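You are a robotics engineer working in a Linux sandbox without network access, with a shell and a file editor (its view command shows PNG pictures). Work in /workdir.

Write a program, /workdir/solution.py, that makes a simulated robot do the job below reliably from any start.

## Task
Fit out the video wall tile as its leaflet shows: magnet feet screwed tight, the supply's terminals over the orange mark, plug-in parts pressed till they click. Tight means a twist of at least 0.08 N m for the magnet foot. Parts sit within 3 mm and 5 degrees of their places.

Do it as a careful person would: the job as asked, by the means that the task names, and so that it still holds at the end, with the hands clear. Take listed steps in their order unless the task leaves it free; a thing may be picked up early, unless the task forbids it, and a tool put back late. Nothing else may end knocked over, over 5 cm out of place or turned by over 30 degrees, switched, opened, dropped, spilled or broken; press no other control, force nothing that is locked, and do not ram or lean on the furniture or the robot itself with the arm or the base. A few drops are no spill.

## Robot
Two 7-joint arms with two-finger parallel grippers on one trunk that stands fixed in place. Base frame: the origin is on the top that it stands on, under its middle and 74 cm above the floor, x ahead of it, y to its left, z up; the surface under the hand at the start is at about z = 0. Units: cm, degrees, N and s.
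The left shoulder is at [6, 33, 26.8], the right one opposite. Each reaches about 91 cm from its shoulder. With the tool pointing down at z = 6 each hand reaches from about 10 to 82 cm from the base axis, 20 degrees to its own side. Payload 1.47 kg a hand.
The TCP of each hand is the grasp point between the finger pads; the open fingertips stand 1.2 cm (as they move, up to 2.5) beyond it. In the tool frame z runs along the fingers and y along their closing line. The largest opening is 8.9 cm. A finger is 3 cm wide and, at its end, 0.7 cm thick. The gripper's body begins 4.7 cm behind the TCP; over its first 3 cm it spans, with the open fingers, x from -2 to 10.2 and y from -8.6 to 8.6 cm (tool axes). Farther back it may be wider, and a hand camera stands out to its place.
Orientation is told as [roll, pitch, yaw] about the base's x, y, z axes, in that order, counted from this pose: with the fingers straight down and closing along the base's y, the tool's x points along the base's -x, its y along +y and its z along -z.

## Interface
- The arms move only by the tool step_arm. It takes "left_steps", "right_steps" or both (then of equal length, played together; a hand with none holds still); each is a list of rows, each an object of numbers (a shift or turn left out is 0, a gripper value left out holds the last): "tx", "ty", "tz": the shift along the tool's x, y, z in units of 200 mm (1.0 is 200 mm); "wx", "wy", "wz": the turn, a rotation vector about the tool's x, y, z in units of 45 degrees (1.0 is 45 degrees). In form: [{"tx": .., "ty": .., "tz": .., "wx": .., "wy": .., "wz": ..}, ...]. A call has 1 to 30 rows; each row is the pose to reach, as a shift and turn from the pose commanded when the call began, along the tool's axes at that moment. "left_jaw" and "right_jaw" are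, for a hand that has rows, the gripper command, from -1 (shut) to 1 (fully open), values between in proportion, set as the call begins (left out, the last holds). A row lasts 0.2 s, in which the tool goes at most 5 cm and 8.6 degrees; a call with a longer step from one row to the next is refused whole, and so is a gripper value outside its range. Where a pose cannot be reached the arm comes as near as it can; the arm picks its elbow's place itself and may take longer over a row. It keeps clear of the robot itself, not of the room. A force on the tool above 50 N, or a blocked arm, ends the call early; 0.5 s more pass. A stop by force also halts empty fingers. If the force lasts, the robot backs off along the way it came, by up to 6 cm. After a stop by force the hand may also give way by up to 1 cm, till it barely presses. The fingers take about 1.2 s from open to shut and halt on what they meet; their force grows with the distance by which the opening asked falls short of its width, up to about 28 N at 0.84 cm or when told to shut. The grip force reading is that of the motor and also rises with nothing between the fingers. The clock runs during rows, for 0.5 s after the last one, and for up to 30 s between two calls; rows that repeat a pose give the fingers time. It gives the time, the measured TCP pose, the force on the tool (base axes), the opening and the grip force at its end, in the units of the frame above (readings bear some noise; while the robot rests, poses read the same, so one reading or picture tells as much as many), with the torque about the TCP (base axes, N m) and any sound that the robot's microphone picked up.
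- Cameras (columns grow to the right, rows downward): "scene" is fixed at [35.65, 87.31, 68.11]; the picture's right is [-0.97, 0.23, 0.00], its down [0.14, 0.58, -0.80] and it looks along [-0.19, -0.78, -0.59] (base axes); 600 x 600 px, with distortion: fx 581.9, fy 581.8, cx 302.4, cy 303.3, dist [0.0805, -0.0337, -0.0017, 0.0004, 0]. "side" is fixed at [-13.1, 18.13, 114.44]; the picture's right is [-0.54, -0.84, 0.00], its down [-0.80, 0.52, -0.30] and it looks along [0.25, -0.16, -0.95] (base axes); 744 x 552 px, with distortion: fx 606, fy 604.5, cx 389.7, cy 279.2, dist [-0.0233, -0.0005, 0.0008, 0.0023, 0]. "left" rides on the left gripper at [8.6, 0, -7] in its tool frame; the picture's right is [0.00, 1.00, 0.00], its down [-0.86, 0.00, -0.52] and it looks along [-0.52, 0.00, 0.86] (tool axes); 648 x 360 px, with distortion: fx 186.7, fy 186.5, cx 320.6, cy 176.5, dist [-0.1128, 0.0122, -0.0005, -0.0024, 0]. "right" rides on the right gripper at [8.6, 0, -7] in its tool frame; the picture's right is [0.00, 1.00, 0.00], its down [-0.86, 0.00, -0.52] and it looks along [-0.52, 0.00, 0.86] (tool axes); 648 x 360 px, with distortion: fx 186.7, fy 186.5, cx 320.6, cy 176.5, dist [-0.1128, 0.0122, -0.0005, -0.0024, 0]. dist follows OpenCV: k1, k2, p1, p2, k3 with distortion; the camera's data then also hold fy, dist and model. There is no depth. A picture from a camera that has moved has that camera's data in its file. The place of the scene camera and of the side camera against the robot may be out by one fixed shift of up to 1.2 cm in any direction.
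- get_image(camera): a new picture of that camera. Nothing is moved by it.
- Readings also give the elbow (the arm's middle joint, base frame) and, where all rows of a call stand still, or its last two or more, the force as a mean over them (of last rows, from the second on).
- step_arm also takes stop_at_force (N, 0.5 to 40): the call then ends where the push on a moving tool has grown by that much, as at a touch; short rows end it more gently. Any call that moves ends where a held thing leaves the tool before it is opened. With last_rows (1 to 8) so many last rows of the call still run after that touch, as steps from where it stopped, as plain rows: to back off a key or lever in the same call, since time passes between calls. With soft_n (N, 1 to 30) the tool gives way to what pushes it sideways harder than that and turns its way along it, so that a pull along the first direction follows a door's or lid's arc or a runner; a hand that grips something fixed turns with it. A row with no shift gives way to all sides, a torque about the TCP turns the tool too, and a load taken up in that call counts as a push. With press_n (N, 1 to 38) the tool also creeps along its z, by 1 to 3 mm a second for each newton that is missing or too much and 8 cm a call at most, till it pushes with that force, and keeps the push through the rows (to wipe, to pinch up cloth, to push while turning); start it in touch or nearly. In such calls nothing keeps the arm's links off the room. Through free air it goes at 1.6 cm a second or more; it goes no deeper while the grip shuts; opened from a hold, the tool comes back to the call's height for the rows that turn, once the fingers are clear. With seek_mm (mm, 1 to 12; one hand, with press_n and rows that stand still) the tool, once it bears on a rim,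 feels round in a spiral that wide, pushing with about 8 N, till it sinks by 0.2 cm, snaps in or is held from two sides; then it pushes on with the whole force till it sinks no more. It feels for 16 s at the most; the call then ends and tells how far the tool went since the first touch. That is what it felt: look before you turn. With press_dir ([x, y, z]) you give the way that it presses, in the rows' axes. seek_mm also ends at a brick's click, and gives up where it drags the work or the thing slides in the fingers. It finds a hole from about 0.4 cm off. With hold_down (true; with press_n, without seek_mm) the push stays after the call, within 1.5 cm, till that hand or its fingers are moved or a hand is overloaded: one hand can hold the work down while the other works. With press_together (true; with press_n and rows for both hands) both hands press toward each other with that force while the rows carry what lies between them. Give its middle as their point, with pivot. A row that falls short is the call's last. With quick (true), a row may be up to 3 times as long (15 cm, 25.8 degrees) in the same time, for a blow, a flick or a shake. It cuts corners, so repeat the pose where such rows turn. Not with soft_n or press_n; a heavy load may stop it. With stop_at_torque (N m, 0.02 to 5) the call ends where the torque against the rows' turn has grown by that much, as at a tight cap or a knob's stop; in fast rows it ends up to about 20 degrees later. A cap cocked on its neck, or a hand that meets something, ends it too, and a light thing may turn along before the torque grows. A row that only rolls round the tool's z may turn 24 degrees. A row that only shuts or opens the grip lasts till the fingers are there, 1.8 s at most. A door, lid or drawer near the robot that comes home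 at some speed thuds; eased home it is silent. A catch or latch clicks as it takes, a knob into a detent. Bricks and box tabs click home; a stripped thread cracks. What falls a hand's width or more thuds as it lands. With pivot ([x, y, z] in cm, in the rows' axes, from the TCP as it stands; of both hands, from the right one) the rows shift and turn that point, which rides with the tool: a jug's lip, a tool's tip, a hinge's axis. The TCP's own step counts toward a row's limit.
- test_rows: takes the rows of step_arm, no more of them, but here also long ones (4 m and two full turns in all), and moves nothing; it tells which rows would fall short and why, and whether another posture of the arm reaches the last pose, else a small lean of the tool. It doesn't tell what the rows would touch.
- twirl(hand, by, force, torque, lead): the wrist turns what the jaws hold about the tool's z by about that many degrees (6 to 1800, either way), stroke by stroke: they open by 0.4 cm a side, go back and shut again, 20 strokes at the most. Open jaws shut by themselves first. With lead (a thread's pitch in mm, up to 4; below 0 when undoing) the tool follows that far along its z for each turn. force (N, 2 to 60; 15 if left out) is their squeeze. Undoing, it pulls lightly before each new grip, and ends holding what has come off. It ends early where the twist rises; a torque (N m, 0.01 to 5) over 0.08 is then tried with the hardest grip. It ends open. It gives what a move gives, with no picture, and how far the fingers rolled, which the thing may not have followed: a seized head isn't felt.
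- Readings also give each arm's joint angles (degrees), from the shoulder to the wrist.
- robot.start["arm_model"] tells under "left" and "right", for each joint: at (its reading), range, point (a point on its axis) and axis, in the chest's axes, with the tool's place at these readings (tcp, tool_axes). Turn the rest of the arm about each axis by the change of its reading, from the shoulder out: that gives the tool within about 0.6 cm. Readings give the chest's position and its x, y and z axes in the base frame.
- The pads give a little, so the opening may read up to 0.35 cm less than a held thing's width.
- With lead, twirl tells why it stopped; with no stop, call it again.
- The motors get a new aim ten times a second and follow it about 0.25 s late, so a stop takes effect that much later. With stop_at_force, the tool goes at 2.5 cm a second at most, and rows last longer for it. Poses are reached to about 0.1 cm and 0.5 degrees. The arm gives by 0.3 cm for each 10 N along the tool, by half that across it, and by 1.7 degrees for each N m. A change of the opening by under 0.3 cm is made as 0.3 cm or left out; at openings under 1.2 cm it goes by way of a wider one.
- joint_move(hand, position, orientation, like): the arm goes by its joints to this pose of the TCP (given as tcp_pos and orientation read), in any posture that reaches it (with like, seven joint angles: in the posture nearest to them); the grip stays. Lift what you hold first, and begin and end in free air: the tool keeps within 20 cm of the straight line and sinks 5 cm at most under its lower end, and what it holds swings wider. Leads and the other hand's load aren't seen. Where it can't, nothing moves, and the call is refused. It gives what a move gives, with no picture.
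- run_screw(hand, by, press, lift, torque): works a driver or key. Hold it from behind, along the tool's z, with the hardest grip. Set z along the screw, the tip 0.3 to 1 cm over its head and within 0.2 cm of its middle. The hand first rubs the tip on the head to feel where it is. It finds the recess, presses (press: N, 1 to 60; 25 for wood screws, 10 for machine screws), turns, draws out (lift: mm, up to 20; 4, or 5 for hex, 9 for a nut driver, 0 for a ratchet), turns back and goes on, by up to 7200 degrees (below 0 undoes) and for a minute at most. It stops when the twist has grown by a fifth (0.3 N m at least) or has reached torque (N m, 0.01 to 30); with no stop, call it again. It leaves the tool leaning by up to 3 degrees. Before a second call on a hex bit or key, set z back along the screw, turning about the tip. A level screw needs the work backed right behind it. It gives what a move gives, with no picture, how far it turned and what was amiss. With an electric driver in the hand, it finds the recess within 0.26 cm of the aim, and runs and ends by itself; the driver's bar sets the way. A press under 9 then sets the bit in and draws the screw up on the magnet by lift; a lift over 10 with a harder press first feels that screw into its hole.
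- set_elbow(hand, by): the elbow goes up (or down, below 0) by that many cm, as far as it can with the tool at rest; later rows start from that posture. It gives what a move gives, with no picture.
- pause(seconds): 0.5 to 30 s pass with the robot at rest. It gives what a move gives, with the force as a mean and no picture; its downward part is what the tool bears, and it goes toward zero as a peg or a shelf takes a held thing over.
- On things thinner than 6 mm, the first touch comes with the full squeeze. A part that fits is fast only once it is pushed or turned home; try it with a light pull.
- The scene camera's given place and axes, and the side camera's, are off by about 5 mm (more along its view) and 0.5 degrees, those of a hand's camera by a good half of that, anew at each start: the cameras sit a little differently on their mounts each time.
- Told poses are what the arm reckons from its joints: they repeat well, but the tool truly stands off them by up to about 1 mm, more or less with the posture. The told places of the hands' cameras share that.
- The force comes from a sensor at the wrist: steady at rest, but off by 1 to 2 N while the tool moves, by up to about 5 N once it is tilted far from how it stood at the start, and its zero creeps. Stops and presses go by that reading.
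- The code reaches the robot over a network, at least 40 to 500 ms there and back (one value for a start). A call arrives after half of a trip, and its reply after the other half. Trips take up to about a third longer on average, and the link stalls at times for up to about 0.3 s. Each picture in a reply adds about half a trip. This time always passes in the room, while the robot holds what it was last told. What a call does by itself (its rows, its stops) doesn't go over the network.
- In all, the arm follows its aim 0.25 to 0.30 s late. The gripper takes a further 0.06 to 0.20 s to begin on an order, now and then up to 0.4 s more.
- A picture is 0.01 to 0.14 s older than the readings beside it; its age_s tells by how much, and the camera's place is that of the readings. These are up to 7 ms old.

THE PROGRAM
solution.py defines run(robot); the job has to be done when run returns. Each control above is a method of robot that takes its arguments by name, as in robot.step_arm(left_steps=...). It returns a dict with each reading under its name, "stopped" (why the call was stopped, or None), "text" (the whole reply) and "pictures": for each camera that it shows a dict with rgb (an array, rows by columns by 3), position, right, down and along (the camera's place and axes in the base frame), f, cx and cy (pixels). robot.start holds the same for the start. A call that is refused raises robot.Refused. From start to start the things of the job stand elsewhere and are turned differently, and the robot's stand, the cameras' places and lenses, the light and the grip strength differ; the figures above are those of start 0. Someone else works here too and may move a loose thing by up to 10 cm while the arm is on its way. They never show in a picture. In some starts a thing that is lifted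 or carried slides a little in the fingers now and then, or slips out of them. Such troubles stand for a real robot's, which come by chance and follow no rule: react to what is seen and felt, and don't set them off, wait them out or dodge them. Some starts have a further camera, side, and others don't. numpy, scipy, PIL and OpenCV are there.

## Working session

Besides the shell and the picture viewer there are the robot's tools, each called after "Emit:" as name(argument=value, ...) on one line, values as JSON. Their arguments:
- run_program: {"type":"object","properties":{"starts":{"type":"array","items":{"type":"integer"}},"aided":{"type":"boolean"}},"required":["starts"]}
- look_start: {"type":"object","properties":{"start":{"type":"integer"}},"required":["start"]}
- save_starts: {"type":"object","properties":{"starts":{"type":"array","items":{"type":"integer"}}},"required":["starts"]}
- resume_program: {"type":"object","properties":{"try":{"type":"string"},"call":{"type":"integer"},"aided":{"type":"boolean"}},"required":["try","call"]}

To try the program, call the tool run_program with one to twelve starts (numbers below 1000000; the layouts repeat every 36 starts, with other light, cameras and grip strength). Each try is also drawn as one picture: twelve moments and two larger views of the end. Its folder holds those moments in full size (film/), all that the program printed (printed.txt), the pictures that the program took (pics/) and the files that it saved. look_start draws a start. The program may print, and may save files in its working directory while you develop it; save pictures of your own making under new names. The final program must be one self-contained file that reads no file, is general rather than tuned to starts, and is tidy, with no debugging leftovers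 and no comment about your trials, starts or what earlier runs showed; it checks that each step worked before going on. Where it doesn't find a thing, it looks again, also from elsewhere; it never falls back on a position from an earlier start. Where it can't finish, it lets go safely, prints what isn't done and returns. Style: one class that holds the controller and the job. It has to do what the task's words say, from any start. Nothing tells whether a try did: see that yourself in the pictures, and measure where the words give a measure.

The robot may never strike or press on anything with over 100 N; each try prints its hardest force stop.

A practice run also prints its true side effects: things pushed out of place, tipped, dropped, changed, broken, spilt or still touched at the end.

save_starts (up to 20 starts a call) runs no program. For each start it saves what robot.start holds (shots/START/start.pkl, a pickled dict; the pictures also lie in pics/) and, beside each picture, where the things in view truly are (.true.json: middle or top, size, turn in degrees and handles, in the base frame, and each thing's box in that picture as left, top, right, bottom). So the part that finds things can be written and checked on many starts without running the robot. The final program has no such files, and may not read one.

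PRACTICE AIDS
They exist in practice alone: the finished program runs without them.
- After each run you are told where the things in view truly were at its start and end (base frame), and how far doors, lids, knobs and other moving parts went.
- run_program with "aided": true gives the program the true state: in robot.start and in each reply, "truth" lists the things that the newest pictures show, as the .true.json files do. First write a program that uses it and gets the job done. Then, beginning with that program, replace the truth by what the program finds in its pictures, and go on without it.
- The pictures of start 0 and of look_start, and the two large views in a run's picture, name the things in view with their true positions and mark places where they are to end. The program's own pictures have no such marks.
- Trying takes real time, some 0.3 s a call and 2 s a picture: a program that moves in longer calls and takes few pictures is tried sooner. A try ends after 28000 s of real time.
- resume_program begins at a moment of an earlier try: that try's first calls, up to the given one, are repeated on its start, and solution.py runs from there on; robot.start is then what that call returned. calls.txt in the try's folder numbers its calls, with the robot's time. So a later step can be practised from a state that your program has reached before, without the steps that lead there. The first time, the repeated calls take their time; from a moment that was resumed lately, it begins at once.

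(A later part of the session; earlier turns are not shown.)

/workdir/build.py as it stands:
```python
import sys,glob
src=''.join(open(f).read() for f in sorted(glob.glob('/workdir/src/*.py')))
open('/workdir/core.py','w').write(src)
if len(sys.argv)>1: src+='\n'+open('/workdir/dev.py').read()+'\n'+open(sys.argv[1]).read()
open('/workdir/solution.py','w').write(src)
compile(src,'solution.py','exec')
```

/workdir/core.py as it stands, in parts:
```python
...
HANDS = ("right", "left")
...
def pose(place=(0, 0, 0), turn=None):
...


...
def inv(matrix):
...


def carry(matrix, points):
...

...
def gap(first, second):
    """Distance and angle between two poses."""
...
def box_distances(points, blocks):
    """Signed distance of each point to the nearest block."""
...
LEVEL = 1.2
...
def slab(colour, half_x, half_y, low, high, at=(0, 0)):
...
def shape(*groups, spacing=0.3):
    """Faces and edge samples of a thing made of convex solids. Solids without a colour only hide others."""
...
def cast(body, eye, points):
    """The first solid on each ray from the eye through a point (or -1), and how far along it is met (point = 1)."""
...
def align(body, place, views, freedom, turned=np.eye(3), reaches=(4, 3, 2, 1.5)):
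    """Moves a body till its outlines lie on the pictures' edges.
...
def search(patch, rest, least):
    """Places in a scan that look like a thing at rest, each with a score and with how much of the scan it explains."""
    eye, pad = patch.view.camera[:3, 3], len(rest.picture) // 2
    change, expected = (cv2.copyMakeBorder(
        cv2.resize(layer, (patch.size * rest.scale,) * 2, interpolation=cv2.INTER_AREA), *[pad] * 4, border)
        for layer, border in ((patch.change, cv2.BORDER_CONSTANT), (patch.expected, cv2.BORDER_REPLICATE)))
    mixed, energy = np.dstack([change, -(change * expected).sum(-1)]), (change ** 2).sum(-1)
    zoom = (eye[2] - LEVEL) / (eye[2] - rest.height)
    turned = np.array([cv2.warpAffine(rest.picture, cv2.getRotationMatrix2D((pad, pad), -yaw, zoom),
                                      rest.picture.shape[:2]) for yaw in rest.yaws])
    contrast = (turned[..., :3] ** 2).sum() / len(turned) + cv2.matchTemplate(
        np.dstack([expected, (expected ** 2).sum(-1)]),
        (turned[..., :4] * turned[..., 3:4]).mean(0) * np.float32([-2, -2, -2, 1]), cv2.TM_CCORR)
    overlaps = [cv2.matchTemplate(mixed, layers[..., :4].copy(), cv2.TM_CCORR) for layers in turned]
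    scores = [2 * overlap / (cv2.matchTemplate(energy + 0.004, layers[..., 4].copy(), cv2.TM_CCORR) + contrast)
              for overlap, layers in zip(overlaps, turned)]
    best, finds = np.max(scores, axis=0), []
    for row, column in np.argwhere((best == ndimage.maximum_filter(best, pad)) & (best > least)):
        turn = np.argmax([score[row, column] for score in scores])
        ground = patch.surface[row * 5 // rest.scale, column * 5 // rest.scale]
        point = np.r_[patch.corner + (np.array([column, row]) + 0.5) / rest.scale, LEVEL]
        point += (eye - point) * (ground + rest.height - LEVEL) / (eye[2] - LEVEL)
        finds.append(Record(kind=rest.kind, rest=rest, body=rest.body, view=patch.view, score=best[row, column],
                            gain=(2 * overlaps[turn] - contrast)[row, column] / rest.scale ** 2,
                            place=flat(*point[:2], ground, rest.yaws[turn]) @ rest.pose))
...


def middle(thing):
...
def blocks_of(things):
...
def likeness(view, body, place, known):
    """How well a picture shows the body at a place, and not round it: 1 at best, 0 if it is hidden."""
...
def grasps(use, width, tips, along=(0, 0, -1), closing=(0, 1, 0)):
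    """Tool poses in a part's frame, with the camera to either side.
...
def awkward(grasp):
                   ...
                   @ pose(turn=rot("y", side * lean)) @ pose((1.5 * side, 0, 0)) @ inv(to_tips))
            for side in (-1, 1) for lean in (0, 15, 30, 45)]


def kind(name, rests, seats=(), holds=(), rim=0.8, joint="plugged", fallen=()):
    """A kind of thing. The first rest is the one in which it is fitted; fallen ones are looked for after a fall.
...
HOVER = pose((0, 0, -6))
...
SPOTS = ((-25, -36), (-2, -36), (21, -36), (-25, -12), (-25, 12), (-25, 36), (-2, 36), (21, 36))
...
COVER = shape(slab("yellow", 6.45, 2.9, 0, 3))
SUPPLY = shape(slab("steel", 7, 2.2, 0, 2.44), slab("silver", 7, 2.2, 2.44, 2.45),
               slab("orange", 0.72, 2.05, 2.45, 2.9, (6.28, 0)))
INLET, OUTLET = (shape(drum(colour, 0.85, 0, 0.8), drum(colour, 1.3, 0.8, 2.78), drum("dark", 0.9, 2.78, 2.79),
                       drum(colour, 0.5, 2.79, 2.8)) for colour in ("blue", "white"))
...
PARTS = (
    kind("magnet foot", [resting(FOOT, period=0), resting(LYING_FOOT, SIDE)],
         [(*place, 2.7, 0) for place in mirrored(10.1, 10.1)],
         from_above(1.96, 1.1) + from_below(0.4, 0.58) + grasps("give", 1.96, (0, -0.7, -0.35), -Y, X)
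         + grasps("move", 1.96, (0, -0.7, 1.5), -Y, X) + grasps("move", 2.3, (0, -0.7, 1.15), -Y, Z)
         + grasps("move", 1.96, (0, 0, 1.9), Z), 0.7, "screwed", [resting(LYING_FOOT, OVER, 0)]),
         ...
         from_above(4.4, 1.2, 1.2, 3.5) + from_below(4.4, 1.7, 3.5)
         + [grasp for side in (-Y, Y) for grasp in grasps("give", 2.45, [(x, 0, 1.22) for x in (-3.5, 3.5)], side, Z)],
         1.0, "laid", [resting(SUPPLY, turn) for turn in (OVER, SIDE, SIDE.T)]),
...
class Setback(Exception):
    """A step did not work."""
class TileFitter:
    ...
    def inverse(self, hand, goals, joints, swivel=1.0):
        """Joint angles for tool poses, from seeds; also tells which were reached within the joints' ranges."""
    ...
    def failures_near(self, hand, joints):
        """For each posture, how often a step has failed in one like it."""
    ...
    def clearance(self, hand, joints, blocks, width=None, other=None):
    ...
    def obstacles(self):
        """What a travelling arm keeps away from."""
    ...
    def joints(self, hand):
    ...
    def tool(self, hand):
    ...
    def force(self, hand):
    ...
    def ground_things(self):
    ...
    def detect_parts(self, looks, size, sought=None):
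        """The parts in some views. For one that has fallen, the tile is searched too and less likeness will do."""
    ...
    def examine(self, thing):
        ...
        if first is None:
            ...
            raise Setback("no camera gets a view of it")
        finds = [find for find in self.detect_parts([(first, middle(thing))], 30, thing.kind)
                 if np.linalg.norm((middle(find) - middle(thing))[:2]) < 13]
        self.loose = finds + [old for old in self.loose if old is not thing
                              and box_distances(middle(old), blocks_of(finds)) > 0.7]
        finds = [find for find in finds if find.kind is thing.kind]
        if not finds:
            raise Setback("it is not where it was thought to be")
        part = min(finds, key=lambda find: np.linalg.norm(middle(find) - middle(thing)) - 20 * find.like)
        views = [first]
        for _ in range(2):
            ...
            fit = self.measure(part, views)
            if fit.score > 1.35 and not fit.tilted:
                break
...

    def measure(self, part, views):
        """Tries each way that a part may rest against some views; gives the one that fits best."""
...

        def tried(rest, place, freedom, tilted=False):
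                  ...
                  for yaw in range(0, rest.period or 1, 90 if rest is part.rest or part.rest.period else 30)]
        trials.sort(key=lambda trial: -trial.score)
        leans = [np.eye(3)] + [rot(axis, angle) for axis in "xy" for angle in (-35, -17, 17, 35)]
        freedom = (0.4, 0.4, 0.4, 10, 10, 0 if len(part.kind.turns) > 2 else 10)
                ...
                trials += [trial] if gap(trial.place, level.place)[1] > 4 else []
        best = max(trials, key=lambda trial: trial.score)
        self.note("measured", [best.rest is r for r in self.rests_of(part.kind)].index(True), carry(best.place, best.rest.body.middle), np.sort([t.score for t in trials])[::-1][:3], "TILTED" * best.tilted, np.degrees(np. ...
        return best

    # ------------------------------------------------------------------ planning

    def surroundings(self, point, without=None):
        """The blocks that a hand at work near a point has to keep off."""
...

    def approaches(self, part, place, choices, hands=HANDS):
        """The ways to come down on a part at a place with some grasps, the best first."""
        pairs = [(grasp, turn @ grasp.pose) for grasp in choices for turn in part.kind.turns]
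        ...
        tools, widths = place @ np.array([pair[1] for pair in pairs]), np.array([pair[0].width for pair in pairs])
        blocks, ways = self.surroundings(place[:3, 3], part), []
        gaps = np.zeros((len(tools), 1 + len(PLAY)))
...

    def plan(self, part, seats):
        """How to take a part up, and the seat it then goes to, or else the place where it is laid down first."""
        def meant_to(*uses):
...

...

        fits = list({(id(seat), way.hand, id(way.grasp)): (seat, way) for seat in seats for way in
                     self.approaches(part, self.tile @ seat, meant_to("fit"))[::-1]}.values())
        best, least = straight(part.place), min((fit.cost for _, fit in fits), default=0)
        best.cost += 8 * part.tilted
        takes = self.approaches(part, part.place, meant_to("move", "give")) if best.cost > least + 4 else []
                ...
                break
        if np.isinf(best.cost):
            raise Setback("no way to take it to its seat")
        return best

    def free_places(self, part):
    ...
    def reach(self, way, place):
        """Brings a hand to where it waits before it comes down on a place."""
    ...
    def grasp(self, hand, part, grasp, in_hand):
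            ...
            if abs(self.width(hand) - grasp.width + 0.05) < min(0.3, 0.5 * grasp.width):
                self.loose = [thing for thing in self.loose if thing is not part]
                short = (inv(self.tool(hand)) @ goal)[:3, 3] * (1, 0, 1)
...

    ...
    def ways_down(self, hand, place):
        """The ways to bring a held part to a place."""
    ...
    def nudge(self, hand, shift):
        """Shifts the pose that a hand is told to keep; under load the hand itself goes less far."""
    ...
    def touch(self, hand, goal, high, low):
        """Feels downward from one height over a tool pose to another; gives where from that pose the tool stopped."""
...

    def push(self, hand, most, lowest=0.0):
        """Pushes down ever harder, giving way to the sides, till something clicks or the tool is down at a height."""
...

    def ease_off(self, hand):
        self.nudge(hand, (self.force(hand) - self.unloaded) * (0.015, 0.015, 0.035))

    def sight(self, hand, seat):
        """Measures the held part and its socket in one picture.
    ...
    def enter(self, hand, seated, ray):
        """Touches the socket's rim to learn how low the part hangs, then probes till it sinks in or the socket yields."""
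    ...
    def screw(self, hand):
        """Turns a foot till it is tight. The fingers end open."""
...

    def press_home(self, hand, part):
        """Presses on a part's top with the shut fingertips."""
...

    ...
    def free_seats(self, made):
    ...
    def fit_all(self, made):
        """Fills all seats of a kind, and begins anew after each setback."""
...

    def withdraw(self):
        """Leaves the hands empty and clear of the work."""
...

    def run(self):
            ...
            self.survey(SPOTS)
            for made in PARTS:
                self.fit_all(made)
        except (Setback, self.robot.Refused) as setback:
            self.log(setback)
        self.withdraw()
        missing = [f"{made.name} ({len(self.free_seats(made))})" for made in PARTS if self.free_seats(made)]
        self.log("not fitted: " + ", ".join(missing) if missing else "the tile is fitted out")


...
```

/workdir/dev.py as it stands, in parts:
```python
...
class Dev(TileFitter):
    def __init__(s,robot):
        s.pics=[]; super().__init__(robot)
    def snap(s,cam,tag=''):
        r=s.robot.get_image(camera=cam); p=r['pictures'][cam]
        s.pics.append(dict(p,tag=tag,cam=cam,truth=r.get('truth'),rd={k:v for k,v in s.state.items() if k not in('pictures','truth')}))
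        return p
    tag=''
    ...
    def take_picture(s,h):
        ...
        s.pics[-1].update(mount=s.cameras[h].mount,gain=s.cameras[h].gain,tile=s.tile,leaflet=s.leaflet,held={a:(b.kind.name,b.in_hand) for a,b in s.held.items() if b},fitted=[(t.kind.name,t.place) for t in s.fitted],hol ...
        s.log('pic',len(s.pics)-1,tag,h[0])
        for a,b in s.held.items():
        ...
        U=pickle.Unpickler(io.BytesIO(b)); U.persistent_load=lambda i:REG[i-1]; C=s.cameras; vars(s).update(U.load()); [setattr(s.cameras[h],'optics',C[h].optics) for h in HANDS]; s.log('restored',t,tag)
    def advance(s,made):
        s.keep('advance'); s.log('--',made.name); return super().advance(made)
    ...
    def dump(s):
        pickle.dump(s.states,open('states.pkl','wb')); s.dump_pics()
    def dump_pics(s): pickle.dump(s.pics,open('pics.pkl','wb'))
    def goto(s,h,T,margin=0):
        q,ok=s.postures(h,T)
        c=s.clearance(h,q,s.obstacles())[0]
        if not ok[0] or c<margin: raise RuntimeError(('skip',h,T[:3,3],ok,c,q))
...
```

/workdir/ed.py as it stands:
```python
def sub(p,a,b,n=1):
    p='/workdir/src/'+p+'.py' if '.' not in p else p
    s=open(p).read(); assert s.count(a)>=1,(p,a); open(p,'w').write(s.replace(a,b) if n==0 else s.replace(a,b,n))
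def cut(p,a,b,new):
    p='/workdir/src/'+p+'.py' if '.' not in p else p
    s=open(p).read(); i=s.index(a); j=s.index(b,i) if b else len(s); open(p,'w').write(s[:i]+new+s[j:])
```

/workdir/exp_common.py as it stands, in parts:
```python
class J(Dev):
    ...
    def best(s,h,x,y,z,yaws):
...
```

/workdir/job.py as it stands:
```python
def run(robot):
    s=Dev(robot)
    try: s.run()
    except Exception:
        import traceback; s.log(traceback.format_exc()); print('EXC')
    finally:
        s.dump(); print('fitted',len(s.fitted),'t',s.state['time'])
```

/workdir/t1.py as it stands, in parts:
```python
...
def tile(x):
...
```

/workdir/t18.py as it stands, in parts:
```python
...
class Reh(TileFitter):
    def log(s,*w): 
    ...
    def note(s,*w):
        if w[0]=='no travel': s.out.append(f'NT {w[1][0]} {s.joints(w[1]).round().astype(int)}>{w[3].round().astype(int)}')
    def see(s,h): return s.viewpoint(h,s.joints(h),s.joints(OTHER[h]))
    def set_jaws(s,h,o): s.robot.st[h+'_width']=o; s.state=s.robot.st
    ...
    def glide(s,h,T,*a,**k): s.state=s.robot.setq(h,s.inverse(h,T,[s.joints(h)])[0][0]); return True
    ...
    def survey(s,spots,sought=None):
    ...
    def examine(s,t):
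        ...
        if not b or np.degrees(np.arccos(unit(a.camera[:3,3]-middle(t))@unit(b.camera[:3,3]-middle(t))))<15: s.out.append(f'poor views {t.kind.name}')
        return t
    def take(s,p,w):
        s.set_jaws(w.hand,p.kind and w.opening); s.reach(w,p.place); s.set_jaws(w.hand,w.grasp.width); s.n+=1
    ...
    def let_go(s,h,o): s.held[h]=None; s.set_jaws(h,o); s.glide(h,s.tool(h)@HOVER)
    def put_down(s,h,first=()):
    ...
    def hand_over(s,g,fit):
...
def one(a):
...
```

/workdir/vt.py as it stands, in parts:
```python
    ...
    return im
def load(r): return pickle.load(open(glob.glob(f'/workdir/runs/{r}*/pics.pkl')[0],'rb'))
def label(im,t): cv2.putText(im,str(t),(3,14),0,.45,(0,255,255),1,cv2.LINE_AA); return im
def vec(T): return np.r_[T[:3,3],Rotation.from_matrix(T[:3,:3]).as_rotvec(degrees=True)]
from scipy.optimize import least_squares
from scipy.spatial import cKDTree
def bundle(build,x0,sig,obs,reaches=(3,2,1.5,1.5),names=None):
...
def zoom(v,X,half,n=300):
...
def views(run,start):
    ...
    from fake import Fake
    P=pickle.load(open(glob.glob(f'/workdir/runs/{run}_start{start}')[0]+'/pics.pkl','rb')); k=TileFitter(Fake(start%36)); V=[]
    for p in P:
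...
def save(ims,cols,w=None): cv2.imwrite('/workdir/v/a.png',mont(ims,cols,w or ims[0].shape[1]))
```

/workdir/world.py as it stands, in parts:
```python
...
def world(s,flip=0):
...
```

```bash
cd /workdir && export OMP_NUM_THREADS=1 OPENBLAS_NUM_THREADS=1 && python3 - <<'E'
from ed import *
cut('c_things','SUPPLY = shape(','INLET, OUTLET','''SUPPLY = shape(slab("steel", 7.02, 2.22, 0, 2.39), slab("white", 7.02, 2.22, 2.39, 2.4),
               slab("orange", 0.66, 1.98, 2.4, 2.9, (6.14, 0)))
''')
sub('c_things','grasps("give", 2.45, [(x, 0, 1.22)','grasps("give", 2.4, [(x, 0, 1.2)')
sub('c_things','for lean in (0, 15, 30, 45)]','for lean in (0, 12, 23, 34, 45)]')
sub('b_vision','    zoom = (eye[2] - LEVEL) / (eye[2] - rest.height)\n','    zoom = (eye[2] - LEVEL) / (eye[2] - rest.height - min(patch.surface[(5 * patch.size // 2,) * 2], 2.4))\n')
cut('h_find','        finds = [find for find in self.detect_parts([(first','        views = [first]','''        finds = [find for find in self.detect_parts([(first, middle(thing))], 30, thing.kind)
                 if np.linalg.norm((middle(find) - middle(thing))[:2]) < 13]
        part = min((find for find in finds if find.kind is thing.kind), default=thing,
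                   key=lambda find: np.linalg.norm(middle(find) - middle(thing)) - 20 * find.like)
        self.loose = [other for other in finds if other is not part] + [
            old for old in self.loose if old is not thing and box_distances(middle(old), blocks_of(finds)) > 0.7]
''')
cut('h_find','            if fit.score > 1.35','    def measure','''            if fit.score > 1.35 and not fit.tilted or fit.score < 0.7:
                break
        if fit.score < 1:
            raise Setback("it is not where it was thought to be")
        part.rest, part.body, part.place, part.tilted = fit.rest, fit.rest.body, fit.place, fit.tilted
        part.like = 0.75 - 0.02 * self.setbacks
        self.loose.append(part)
        return part

''')
sub('h_find','''        trials.sort(key=lambda trial: -trial.score)
''','''        best = max(trials, key=lambda trial: trial.score)
        trials += [tried(best.rest, best.place @ pose(shift * X), (0.4, 0.4, 0.1, 0, 0, 5))
                   for shift in (-1.6, -0.8, 0.8, 1.6) if part.body.radius > 3.5]
        trials.sort(key=lambda trial: -trial.score)
''')
# planning
sub('i_plan','''    def approaches(self, part, place, choices, hands=HANDS):
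        """The ways to come down on a part at a place with some grasps, the best first."""''','''    def approaches(self, part, place, choices, hands=HANDS, besides=()):
        """The ways to come down on a part at a place with some grasps, the best first. besides: things yet to come."""''')
sub('i_plan','blocks, ways = self.surroundings(place[:3, 3], part), []','blocks, ways = self.surroundings(place[:3, 3], part) + blocks_of(besides), []')
sub('i_plan','''    def plan(self, part, seats):
        """How to take a part up, and the seat it then goes to, or else the place where it is laid down first."""''','''    def plan(self, part, aside=False):
        """How to take a part up, and the seat it then goes to or the place where it is laid down first; or None."""''')
sub('i_plan','for seat in seats for way in','for seat in self.free_seats(part.kind) for way in')
sub('i_plan','best.cost += 8 * part.tilted','best.cost += np.inf if aside else 8 * part.tilted')
sub('i_plan','''        if np.isinf(best.cost):
            raise Setback("no way to take it to its seat")
        return best
''','''        return best if np.isfinite(best.cost) else None
''')
# fitting
cut('k_fit','    def push(self','    def ease_off','''    def push(self, hand, most, lowest=0.0, over=None):
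        """Pushes down ever harder till something clicks or the tool is down at a height.

        The tool gives way to the sides, unless it is to stay over a point.
        """
        for _ in range(int(most / 1.5)):
            felt, place = self.force(hand) - self.unloaded, self.tool(hand)[:3, 3]
            if "snap" in self.sounds or felt[2] > most - 1 or place[2] < lowest:
                break
            aside = 0.022 * felt if over is None else 0.8 * (over - place)
            if self.nudge(hand, (*aside[:2], -np.clip(0.03 * (most - felt[2]), 0.05, 0.2)))["stopped"]:
                break
        self.note("push", felt, self.sounds, self.tool(hand)[2, 3] - lowest, _) if most > 15 else None

''')
cut('k_fit','    def press_home','','''    def press_home(self, part):
        """Feels with the shut fingertips whether a part is down in its seat, and presses on it if it is not."""
        top = 9 - cast(part.body, (0, 0, 9), np.array([(0, 0, 8)]))[1][0]
        for _ in range(3):
            way = min(self.approaches(part, part.place, grasps("press", 0, (0, 0, top - 0.15))), default=None,
                      key=lambda way: way.cost + max(85 - way.joints[3], 0) / 10 + 4 * self.failures_near(way.hand, way.joints)
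                      + np.abs(way.joints - self.joints(way.hand)).max() / 60)
            if way is None:
                break
            hand, home = way.hand, part.place @ way.pose
            self.set_jaws(hand, 0)
            self.reach(way, part.place)
            height = self.touch(hand, home, part.kind.rim + 0.6, -0.4)[2]
            self.note("top", hand, height)
            if 0.17 < height < part.kind.rim + 0.3:
                self.push(hand, 47 if part.kind.joint == "plugged" else 25, home[2, 3] - 0.3, self.tool(hand)[:3, 3])
                self.ease_off(hand)
            self.glide(hand, home @ HOVER, 1.5)
            if abs(height) <= 0.17 or "snap" in self.sounds:
                return True
            if not 0 < height < part.kind.rim + 0.3:
                break
            self.failed[hand].append(way.joints)
        return False

    def install(self, hand, seat):
        """Sets a held part into a seat and makes sure that it is fast there."""
        part, ways = self.held[hand], self.ways_down(hand, self.tile @ seat)
        if not ways:
            raise Setback("it cannot be fitted as it is held")
        self.reach(ways[0], self.tile @ seat)
        self.glide(hand, pose((0, 0, 3.5)) @ self.tile @ seat @ ways[0].pose)
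        self.sounds = ""
        seated = self.enter(hand, *self.sight(hand, seat))
        if part.kind.joint == "screwed":
            fast = self.screw(hand)
        else:
            self.push(hand, 38 if part.kind.joint == "plugged" else 24, seated[2, 3] - 0.15)
            fast = "snap" in self.sounds
            self.ease_off(hand)
        self.note("at", self.tool(hand)[:3, 3] - seated[:3, 3])
        part.place, part.like = self.tile @ seat, 2
        self.loose.append(part)
        self.let_go(hand, ways[0].opening)
        view = self.see(hand)
        place, support = align(part.body, part.place, [view], (0.15, 0.15, 0, 0, 0, 1))
        self.note("seated", gap(place, part.place), support, likeness(view, part.body, place, self.ground_things()))
        if not (fast or part.kind.joint != "screwed" and self.press_home(part)):
            self.upset.append(part.kind.name)
            raise Setback("it is not fast in its seat")
        part.seat = seat
        self.loose.remove(part)
        self.fitted.append(part)
''')
cut('l_job','    def advance','    def withdraw','''    def move_aside(self, thing):
        """Lays a part down on the open table."""
        part = self.examine(thing)
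        plan = self.plan(part, aside=True)
        if plan is None:
            raise Setback(f"the {part.kind.name} cannot be moved aside")
        self.take(part, plan.way)
        self.put_down(plan.way.hand, [plan.relay])

    def free_tight_spot(self, made):
        """Moves a part that would be hard to get at once the earlier ones stand on the tile; tells if there was one."""
        earlier = itertools.takewhile(lambda other: other is not made, PARTS)
        besides = [Record(body=other.body, place=self.tile @ seat) for other in earlier for seat in other.seats]
        for thing in self.loose:
            if thing.kind is made and np.abs(carry(inv(self.tile), middle(thing))).max() < 26:
                now, later = (min((way.cost for way in self.approaches(thing, thing.place, made.grasps, HANDS, more)),
                                  default=99) for more in ([], besides))
                if later > now + 3:
                    self.note("tight", now, later)
                    self.move_aside(thing)
                    return True
        return False

    def advance(self, made):
        """Fits a part of a kind to one of its free seats, or else does what has to come first."""
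        found = [thing for thing in self.loose if thing.kind is made and thing.like > 0]
        if not found:
            self.upset.append(made.name)
            self.survey(np.vstack([SPOTS, (-3, 0)]) + self.random.uniform(-7, 7, (len(SPOTS) + 1, 2)), made)
            raise Setback("none was known, so the table was searched again")
        part = self.examine(max(found, key=lambda thing: thing.like))
        plan, rest = self.plan(part), part.rest
        if plan is None:
            near = [thing for thing in self.loose
                    if thing is not part and box_distances(carry(part.place, part.body.points), blocks_of([thing])).min() < 4]
            if near:
                self.move_aside(near[self.setbacks % len(near)])
            raise Setback("the fingers had no room to take it")
        self.take(part, plan.way)
        if plan.relay is not None:
            return self.put_down(plan.way.hand, [plan.relay])
        if plan.fit.hand != plan.way.hand:
            self.hand_over(plan.way.hand, plan.fit)
            if made.body.radius > 3.5 and any(rest is fallen for fallen in made.fallen):
                return self.put_down(plan.fit.hand)
        self.install(plan.fit.hand, plan.seat)
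        self.setbacks = 0
        self.log(made.name, "fitted")

    def recover(self):
        """Draws the hands back from what they are near, and lays down what they hold."""
        for hand in sorted(HANDS, key=lambda hand: bool(self.held[hand])):
            back = self.tool(hand) @ pose((0, 0, -5))
            now, then = self.clearance(hand, np.vstack([self.joints(hand), self.inverse(hand, back, [self.joints(hand)])[0]]),
                                       self.obstacles())
            if now < min(1.5, then):
                self.glide(hand, back, 0.5, stop_at_force=15)
        for hand in HANDS:
            if self.held[hand]:
                self.put_down(hand)

    def persist(self, step, made, done, tries):
        """Repeats a step for a kind of part till it is done, and begins anew after each setback."""
        self.setbacks = 0
        for _ in range(2 * tries * len(made.seats)):
            try:
                self.recover()
                if done(step(made)):
                    return True
            except (Setback, self.robot.Refused) as setback:
                self.log(f"{made.name}: {setback}")
                self.setbacks += 1
            if self.setbacks >= tries:
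                break
        return False

''')
sub('l_job','''            for made in PARTS:
                self.fit_all(made)
''','''            for made in PARTS:
                self.persist(self.free_tight_spot, made, lambda moved: not moved, 4)
            for made in PARTS:
                if not self.persist(self.advance, made, lambda _: not self.free_seats(made), 20):
                    raise Setback(f"gave up on the {made.name}")
''')
sub('dev.py',"""        s.pics.append(dict(p,tag=tag,cam=cam,truth=r.get('truth'),rd={k:v for k,v in s.state.items() if k not in('pictures','truth')}))
""","""        s.dump_pics(); s.np+=1; s.pics.append(dict(p,tag=tag,cam=cam,truth=r.get('truth'),rd={k:v for k,v in s.state.items() if k not in('pictures','truth')}))
""")
sub('dev.py',"s.pics=[]; super()","s.pics=[]; s.np=0; super()")
sub('dev.py',"len(s.pics)-1","s.np-1")
sub('dev.py',"def dump_pics(s): pickle.dump(s.pics,open('pics.pkl','wb'))","""def dump_pics(s):
        with open('pics.pkl','ab') as f:
            for p in s.pics: pickle.dump(dict(p,rgb=cv2.imencode('.png',p['rgb'])[1]),f)
        s.pics=[]""")
sub('vt.py',"def load(r): return pickle.load(open(glob.glob(f'/workdir/runs/{r}*/pics.pkl')[0],'rb'))","""def load(r):
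    f=open(glob.glob(f'/workdir/runs/{r}/pics.pkl')[0],'rb'); L=[]
    while f.peek(1):
        p=pickle.load(f); L+=p if isinstance(p,list) else [dict(p,rgb=cv2.imdecode(p['rgb'],1))]
    return L""")
sub('vt.py',"P=pickle.load(open(glob.glob(f'/workdir/runs/{run}_start{start}')[0]+'/pics.pkl','rb')); k=","P=load(f'{run}_start{start}'); k=")
sub('t18.py',"        return t\n","        t.like=.75-.02*s.setbacks; return t\n")
sub('t18.py',"        if w[0]=='no travel'","        if w[0]=='tight': s.out.append(f'tight {w[1]:.1f} {w[2]:.1f}')\n        if w[0]=='no travel' and 0")
E
grep -n "remove(part)" src/*.py; python3 build.py job.py; python3 t22.py; python3 t18.py "[(1,1),(21,1),(12,0),(27,0)]"
```

```text
src/k_fit.py:149:        self.loose.remove(part)
silver 5:0.90/0.81/0.2 53:0.90/0.75/0.3 54:0.89/0.81/0.1 58:0.71/0.37/5.3T 67:0.74/0.47/1.9T 68:0.70/0.39/5.4T 69:0.70/0.29/6.6T 70:0.40/0.46/1.8T 82:0.69/0.29/7.7T 83:0.64/0.43/1.6T 84:0.64/0.28/6.0T 88:0.75/0.36/5.6T 89:0.45/0.36/6.3T 90:0.75/0.67/0.7T
white 5:0.91/0.85/0.2 53:0.92/0.77/0.3 54:0.89/0.82/0.1 58:0.65/0.37/5.3T 67:0.71/0.77/0.2T 68:0.65/0.38/5.5T 69:0.62/0.27/6.5T 70:0.38/0.72/0.2T 82:0.60/0.27/7.7T 83:0.58/0.79/0.1T 84:0.53/0.24/5.9T 88:0.68/0.34/5.6T 89:0.34/0.35/6.3T 90:0.75/0.66/0.7T
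1/1 43s picks 18/15 hops 236 z [12 16 20] survey 7; tight 2.9 99.0
21/1 29s picks 18/15 hops 201 z [13 16 19] locating pin: the fingers had no room to take it
12/0 31s picks 19/15 hops 230 z [12 15 17] magnet foot: the fingers had no room to take it; poor views power inlet
27/0 55s picks 15/15 hops 258 z [12 15 18] locating pin: the fingers had no room to take it x21; gave up on the locating pin
```

```bash
cd /workdir && export OMP_NUM_THREADS=1 OPENBLAS_NUM_THREADS=1 && python3 - <<'E'
from ed import *
sub('k_fit','self.loose.remove(part)','self.loose = [thing for thing in self.loose if thing is not part]')
cut('h_find','        part = min((find for find in finds if find.kind is thing.kind)','        views = [first]','''        thing.like = likeness(first, thing.body, thing.place, self.ground_things()) - 0.15
        part = min([thing] + [find for find in finds if find.kind is thing.kind],
                   key=lambda find: np.linalg.norm(middle(find) - middle(thing)) - 30 * find.like)
        finds = [part] + [find for find in finds if box_distances(middle(find), blocks_of([part])) > 0.3]
        self.loose = [find for find in finds if find is not part] + [
            old for old in self.loose if old is not thing and box_distances(middle(old), blocks_of(finds)) > 0.7]
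''')
E
python3 build.py job.py; cat > t21.py <<'E'
from vt import *
from world import *
k=world(27,0); print(k.tile[:2,3],[(h.kind.name,h.place[:2,3]) for h in k.holders]); ims=[]
for p in k.loose:
  if p.kind.name=='locating pin':
    print(middle(p),p.t['yaw'],p.t['tilt'],len(k.approaches(p,p.place,p.kind.grasps)))
    st=pickle.load(open(f'shots/27/start.pkl','rb'))
    for cam in('scene','left','right'):
        P=st['pictures'][cam]; v=Record(rgb=P['rgb'],camera=pose(P['position'],np.column_stack([P['right'],P['down'],P['along']])),focal=np.array([P['f'],P['fy']]),centre=np.array([P['cx'],P['cy']]),lens=P['dist'])
        ims.append(zoom(v,middle(p),7,260))
save(ims,6)
E
python3 t21.py
```

```text
[36.5  1. ] [('lock holder', array([43.5, 28. ])), ('magnet holder', array([28.5, 28. ]))]
[25.6  36.7   0.62] 92.0 90 0
[16.4   0.6   0.62] 153.0 90 117
```

View /workdir/v/a.png

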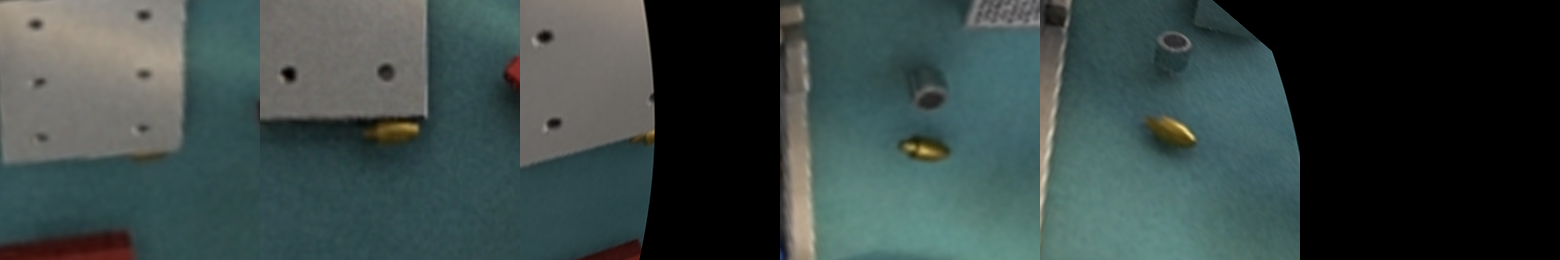

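Emit:
run_program(starts=[37,57,63,48,45,44], aided=true)

```text
start 37: the program ran to its end; ended at 2850 s after 1561 calls; force stops 2, the hardest at 50 N; side effects: none; picture: runs/025_start37/film.png
truly, at the start (base frame, cm): power supply middle [27.7, -46.0, 1.5], turned -37.0 degrees; hub cover middle [14.5, -61.7, 1.5], turned 131.0 degrees; magnet foot middle [7.3, -12.3, 1.2], turned -171.0 degrees; magnet foot middle [44.7, -7.3, 1.2], turned -31.0 degrees; magnet foot middle [0.0, -10.5, 1.2], turned -20.0 degrees; magnet foot middle [25.7, 16.9, 1.2], turned 65.0 degrees; locating pin middle [1.6, -22.2, 0.7], turned -111.0 degrees; locating pin middle [13.8, -26.7, 0.7], turned 45.0 degrees; side lock middle [33.1, 15.6, 0.8], turned -114.0 degrees; side lock middle [32.4, -6.8, 0.8], turned 11.0 degrees; power inlet middle [35.9, -55.3, 1.4], turned 96.0 degrees; power outlet middle [28.5, -55.3, 1.4], turned 115.0 degrees; carrying handle middle [57.4, 7.5, 0.7], turned 80.0 degrees; hub board middle [34.2, -66.2, 0.9], turned 123.0 degrees; receiving card middle [46.8, -64.9, 0.8], turned 31.0 degrees; lock holder middle [38.5, 3.0, 0.7], turned -90.0 degrees
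truly, at the end (base frame, cm): power supply middle [26.5, -23.9, 4.4], turned -88.0 degrees; hub cover middle [33.1, -23.7, 4.8], turned 92.0 degrees; magnet foot middle [41.5, -13.3, 5.3], turned -116.0 degrees; magnet foot middle [22.0, -34.1, 4.0], turned 128.0 degrees; magnet foot middle [21.4, -13.9, 4.2], turned 111.0 degrees; magnet foot middle [42.2, -33.5, 5.2], turned -157.0 degrees; locating pin middle [42.5, -28.5, 5.5], turned 140.0 degrees; locating pin middle [42.2, -18.2, 5.5], turned 125.0 degrees; side lock middle [31.4, -13.5, 4.5], turned 92.0 degrees; side lock middle [32.1, -33.9, 4.4], turned 92.0 degrees; power inlet middle [21.4, -19.4, 4.3], turned -23.0 degrees; power outlet middle [21.7, -28.6, 4.2], turned 177.0 degrees; carrying handle middle [48.1, 23.9, 2.1], turned 135.0 degrees; hub board middle [33.2, -23.6, 4.3], turned 92.0 degrees; receiving card middle [33.1, -23.7, 5.0], turned -88.0 degrees; corner post middle [32.3, 77.0, 7.5], turned -90.0 degrees
fitted 14 t 2850.0

start 57: the program ran to its end; ended at 696 s after 220 calls; force stops 0; side effects: none; picture: runs/025_start57/film.png
truly, at the start (base frame, cm): power supply middle [15.9, -16.6, 1.5], turned 84.0 degrees; hub cover middle [52.5, -26.2, 1.5], turned -8.0 degrees; magnet foot middle [16.9, 16.2, 1.2], turned 91.0 degrees; magnet foot middle [19.8, 26.7, 1.2], turned -119.0 degrees; magnet foot middle [32.6, 39.1, 1.2], turned 176.0 degrees; magnet foot middle [42.9, 43.6, 1.2], turned 27.0 degrees; locating pin middle [12.7, 6.4, 0.7], turned 72.0 degrees; locating pin middle [35.3, 21.7, 0.7], turned -70.0 degrees; side lock middle [64.6, 27.7, 0.8], turned 27.0 degrees; side lock middle [40.9, 24.8, 1.6], turned -90.0 degrees;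 power inlet middle [40.3, -34.5, 1.4], turned -101.0 degrees; power outlet middle [48.6, -38.8, 1.4], turned -83.0 degrees; carrying handle middle [41.6, 18.3, 0.7], turned 169.0 degrees; hub board middle [35.9, -21.5, 0.9], turned -167.0 degrees; receiving card middle [16.4, -34.3, 0.8], turned 25.0 degrees; tile leaflet middle [62.4, 1.0, 13.3], turned -90.0 degrees
truly, at the end (base frame, cm): power supply middle [15.9, -16.6, 1.5], turned 84.0 degrees; hub cover middle [52.5, -26.2, 1.5], turned -8.0 degrees; magnet foot middle [26.4, 11.0, 3.9], turned -125.0 degrees; magnet foot middle [19.7, 26.7, 1.2], turned -119.0 degrees; magnet foot middle [46.6, -9.1, 3.9], turned 162.0 degrees; magnet foot middle [42.9, 43.6, 1.2], turned 27.0 degrees; locating pin middle [12.7, 6.4, 0.7], turned 72.0 degrees; locating pin middle [35.3, 21.7, 0.7], turned -70.0 degrees; side lock middle [64.6, 27.7, 0.8], turned 27.0 degrees; side lock middle [40.9, 24.8, 1.6], turned -90.0 degrees; power inlet middle [40.3, -34.5, 1.4], turned -101.0 degrees; power outlet middle [48.6, -38.8, 1.4], turned -83.0 degrees; carrying handle middle [41.6, 18.3, 0.7], turned 169.0 degrees; hub board middle [35.9, -21.5, 0.9], turned -167.0 degrees; receiving card middle [16.4, -34.3, 0.8], turned 25.0 degrees; narrow led module middle [28.9, 65.0, 6.4], turned -90.0 degrees
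fitted 2 t 696.2

start 63: the program ran to its end; ended at 2807 s after 1423 calls; force stops 0; side effects: none; picture: runs/025_start63/film.png
truly, at the start (base frame, cm): power supply middle [11.2, -17.3, 1.5], turned -103.0 degrees; hub cover middle [38.4, -38.3, 1.5], turned 93.0 degrees; magnet foot middle [16.4, -5.5, 1.2], turned 20.0 degrees; magnet foot middle [23.1, 18.6, 1.2], turned 104.0 degrees; magnet foot middle [46.8, 17.4, 1.2], turned 169.0 degrees; magnet foot middle [6.7, 23.0, 1.2], turned 113.0 degrees; locating pin middle [25.6, 36.7, 0.6], turned 92.0 degrees; locating pin middle [16.4, 0.6, 0.7], turned 153.0 degrees; side lock middle [16.8, 13.9, 0.8], turned -79.0 degrees; side lock middle [16.9, 34.7, 0.8], turned -131.0 degrees; power inlet middle [46.5, -24.9, 1.4], turned 136.0 degrees; power outlet middle [21.4, -23.4, 1.4], turned -65.0 degrees; carrying handle middle [35.7, 23.9, 2.1], turned -89.0 degrees; hub board middle [34.9, -22.2, 0.9], turned -59.0 degrees; receiving card middle [54.8, -38.9, 0.8], turned 154.0 degrees; pillar cap middle [31.0, 52.0, 1.3], turned -86.0 degrees
truly, at the end (base frame, cm): power supply middle [31.2, 1.1, 3.9], turned -90.0 degrees; hub cover middle [37.9, 1.0, 3.9], turned 90.0 degrees; magnet foot middle [26.4, -9.1, 3.9], turned -133.0 degrees; magnet foot middle [46.6, 11.1, 3.9], turned 139.0 degrees; magnet foot middle [46.6, -9.1, 3.9], turned 149.0 degrees; magnet foot middle [26.4, 11.1, 3.9], turned 176.0 degrees; locating pin middle [18.5, -16.5, 0.6], turned 50.0 degrees; side lock middle [36.5, 11.2, 3.7], turned -90.0 degrees; side lock middle [36.5, -9.2, 3.7], turned -90.0 degrees; power inlet middle [26.3, 5.6, 4.0], turned 31.0 degrees; power outlet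 middle [26.3, -3.6, 4.0], turned -64.0 degrees; carrying handle middle [35.7, 23.9, 2.1], turned -89.0 degrees; hub board middle [37.9, 1.0, 3.4], turned -90.0 degrees; narrow led module middle [28.9, 65.0, 6.4], turned -90.0 degrees; narrow led module middle [34.3, 65.0, 6.4], turned -90.0 degrees; narrow led module middle [39.7, 65.0, 6.4], turned -90.0 degrees
fitted 12 t 2806.8

start 48: the program ran to its end; ended at 1732 s after 779 calls; force stops 1, the hardest at 50 N; side effects: none; picture: runs/025_start48/film.png
truly, at the start (base frame, cm): power supply middle [12.5, -16.9, 1.5], turned -111.0 degrees; hub cover middle [45.1, -27.0, 1.5], turned -102.0 degrees; magnet foot middle [38.2, 42.1, 1.2], turned 168.0 degrees; magnet foot middle [21.4, 35.1, 1.0], turned -90.0 degrees; magnet foot middle [20.1, 12.1, 1.2], turned 179.0 degrees; magnet foot middle [19.4, 33.2, 1.2], turned 101.0 degrees; locating pin middle [19.1, 16.3, 0.7], turned 68.0 degrees; locating pin middle [20.2, 3.2, 0.7], turned -165.0 degrees; side lock middle [13.4, 17.5, 0.8], turned 61.0 degrees; side lock middle [35.4, 16.6, 0.8], turned 107.0 degrees; power inlet middle [61.7, -36.4, 1.4], turned -20.0 degrees; power outlet middle [36.3, -48.9, 1.4], turned 102.0 degrees; carrying handle middle [46.9, 30.8, 2.6], turned -84.0 degrees; hub board middle [27.4, -22.4, 0.9], turned -79.0 degrees; receiving card middle [56.9, -26.4, 0.8], turned 126.0 degrees; tile leaflet middle [62.1, 2.6, 13.3], turned -89.0 degrees
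truly, at the end (base frame, cm): power supply middle [21.5, 70.0, 1.2], turned -105.0 degrees; hub cover middle [37.9, 1.0, 3.9], turned -90.0 degrees; magnet foot middle [26.4, -9.1, 3.9], turned 148.0 degrees; magnet foot middle [46.6, 11.1, 3.9], turned -159.0 degrees; magnet foot middle [46.6, -9.1, 3.9], turned -168.0 degrees; magnet foot middle [26.4, 11.1, 3.9], turned -141.0 degrees; locating pin middle [19.1, 16.3, 0.7], turned 68.0 degrees; locating pin middle [20.2, 3.2, 0.7], turned -165.0 degrees; side lock middle [13.4, 17.5, 0.8], turned 61.0 degrees; side lock middle [35.4, 16.6, 0.8], turned 107.0 degrees; power inlet middle [61.7, -36.4, 1.4], turned -20.0 degrees; power outlet middle [36.3, -48.9, 1.4], turned 102.0 degrees; carrying handle middle [46.9, 30.8, 2.6], turned -84.0 degrees; hub board middle [37.9, 1.0, 3.4], turned -90.0 degrees; receiving card middle [37.9, 1.0, 4.0], turned 90.0 degrees; narrow led module middle [34.3, 65.0, 6.4], turned -90.0 degrees
fitted 7 t 1731.6

start 45: the program ran to its end; ended at 1396 s after 546 calls; force stops 0; side effects: none; picture: runs/025_start45/film.png
truly, at the start (base frame, cm): power supply middle [6.1, -55.9, 1.5], turned 115.0 degrees; hub cover middle [39.7, -56.1, 1.5], turned -2.0 degrees; magnet foot middle [15.2, -40.3, 1.2], turned -130.0 degrees; magnet foot middle [12.0, -23.6, 1.2], turned 96.0 degrees; magnet foot middle [25.9, 2.1, 1.0], turned 3.0 degrees; magnet foot middle [32.3, 7.2, 1.2], turned 151.0 degrees; locating pin middle [27.4, -19.2, 0.7], turned 9.0 degrees; locating pin middle [11.5, -5.2, 0.7], turned 29.0 degrees; side lock middle [5.6, -16.3, 0.8], turned -141.0 degrees; side lock middle [22.3, 6.3, 0.8], turned -89.0 degrees; power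 inlet middle [39.7, -71.4, 1.4], turned 90.0 degrees; power outlet middle [57.1, -64.4, 1.4], turned -12.0 degrees; carrying handle middle [49.5, -9.4, 0.9], turned -63.0 degrees; hub board middle [18.0, -56.9, 0.9], turned -69.0 degrees; receiving card middle [23.1, -83.9, 0.8], turned 69.0 degrees; lock holder middle [38.5, -7.0, 0.7], turned -90.0 degrees
truly, at the end (base frame, cm): power supply middle [6.1, -55.9, 1.5], turned 115.0 degrees; hub cover middle [39.7, -56.1, 1.5], turned -2.0 degrees; magnet foot middle [41.6, -23.9, 3.9], turned 58.0 degrees; magnet foot middle [41.6, -44.1, 3.9], turned 167.0 degrees; magnet foot middle [14.1, 51.0, -2.4], turned 97.0 degrees; magnet foot middle [21.4, -23.8, 3.9], turned 82.0 degrees; locating pin middle [27.4, -19.2, 0.7], turned 9.0 degrees; locating pin middle [11.5, -5.2, 0.7], turned 29.0 degrees; side lock middle [5.6, -16.3, 0.8], turned -141.0 degrees; side lock middle [15.3, 8.1, 0.8], turned -90.0 degrees; power inlet middle [39.7, -71.4, 1.4], turned 90.0 degrees; power outlet middle [57.1, -64.4, 1.4], turned -12.0 degrees; carrying handle middle [49.5, -9.4, 0.9], turned -63.0 degrees; hub board middle [42.0, 8.1, 0.9], turned 1.0 degrees; receiving card middle [23.1, -83.9, 0.8], turned 69.0 degrees; corner post middle [32.3, 67.0, 7.5], turned -90.0 degrees
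fitted 3 t 1395.9

start 44: the program ran to its end; ended at 2220 s after 1128 calls; force stops 1, the hardest at 50 N; side effects: none; picture: runs/025_start44/film.png
truly, at the start (base frame, cm): power supply middle [28.3, -62.1, 1.5], turned -17.0 degrees; hub cover middle [36.2, -40.4, 1.5], turned -88.0 degrees; magnet foot middle [16.4, -12.0, 1.2], turned -12.0 degrees; magnet foot middle [57.8, 8.4, 1.2], turned 137.0 degrees; magnet foot middle [37.5, 3.1, 1.2], turned -24.0 degrees; magnet foot middle [27.4, 1.8, 1.2], turned 77.0 degrees; locating pin middle [25.6, 26.3, 0.7], turned 119.0 degrees; locating pin middle [19.6, 2.5, 0.7], turned -65.0 degrees; side lock middle [15.8, 20.9, 0.8], turned -109.0 degrees; side lock middle [47.1, 2.9, 0.8], turned -174.0 degrees; power inlet middle [18.7, -45.3, 1.4], turned 93.0 degrees; power outlet middle [30.1, -34.9, 1.4], turned 4.0 degrees; carrying handle middle [42.7, 27.2, 0.7], turned -3.0 degrees; hub board middle [46.4, -37.0, 0.9], turned 71.0 degrees; receiving card middle [44.3, -54.8, 0.8], turned -40.0 degrees; video wall tile middle [36.5, -14.0, 2.2], turned -90.0 degrees
truly, at the end (base frame, cm): power supply middle [31.2, -14.1, 3.9], turned -90.0 degrees; hub cover middle [37.9, -14.1, 3.9], turned -90.0 degrees; magnet foot middle [26.4, -24.2, 3.9], turned 161.0 degrees; magnet foot middle [26.4, -4.0, 3.9], turned 53.0 degrees; magnet foot middle [46.6, -3.9, 3.9], turned 30.0 degrees; magnet foot middle [46.6, -24.1, 3.9], turned 85.0 degrees; locating pin middle [47.1, -19.3, 4.1], turned -81.0 degrees; locating pin middle [47.1, -8.8, 4.1], turned -75.0 degrees; side lock middle [36.5, -24.2, 3.7], turned -90.0 degrees; side lock middle [36.5, -3.8, 3.7], turned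 90.0 degrees; power inlet middle [26.3, -9.5, 4.0], turned 168.0 degrees; power outlet middle [26.3, -18.7, 4.0], turned 19.0 degrees; carrying handle middle [43.5, -14.0, 4.7], turned 90.0 degrees; hub board middle [37.9, -14.0, 3.4], turned -90.0 degrees; receiving card middle [37.9, -14.1, 4.1], turned 90.0 degrees; narrow led module middle [34.3, 50.0, 6.4], turned -90.0 degrees
fitted 15 t 2220.2
```

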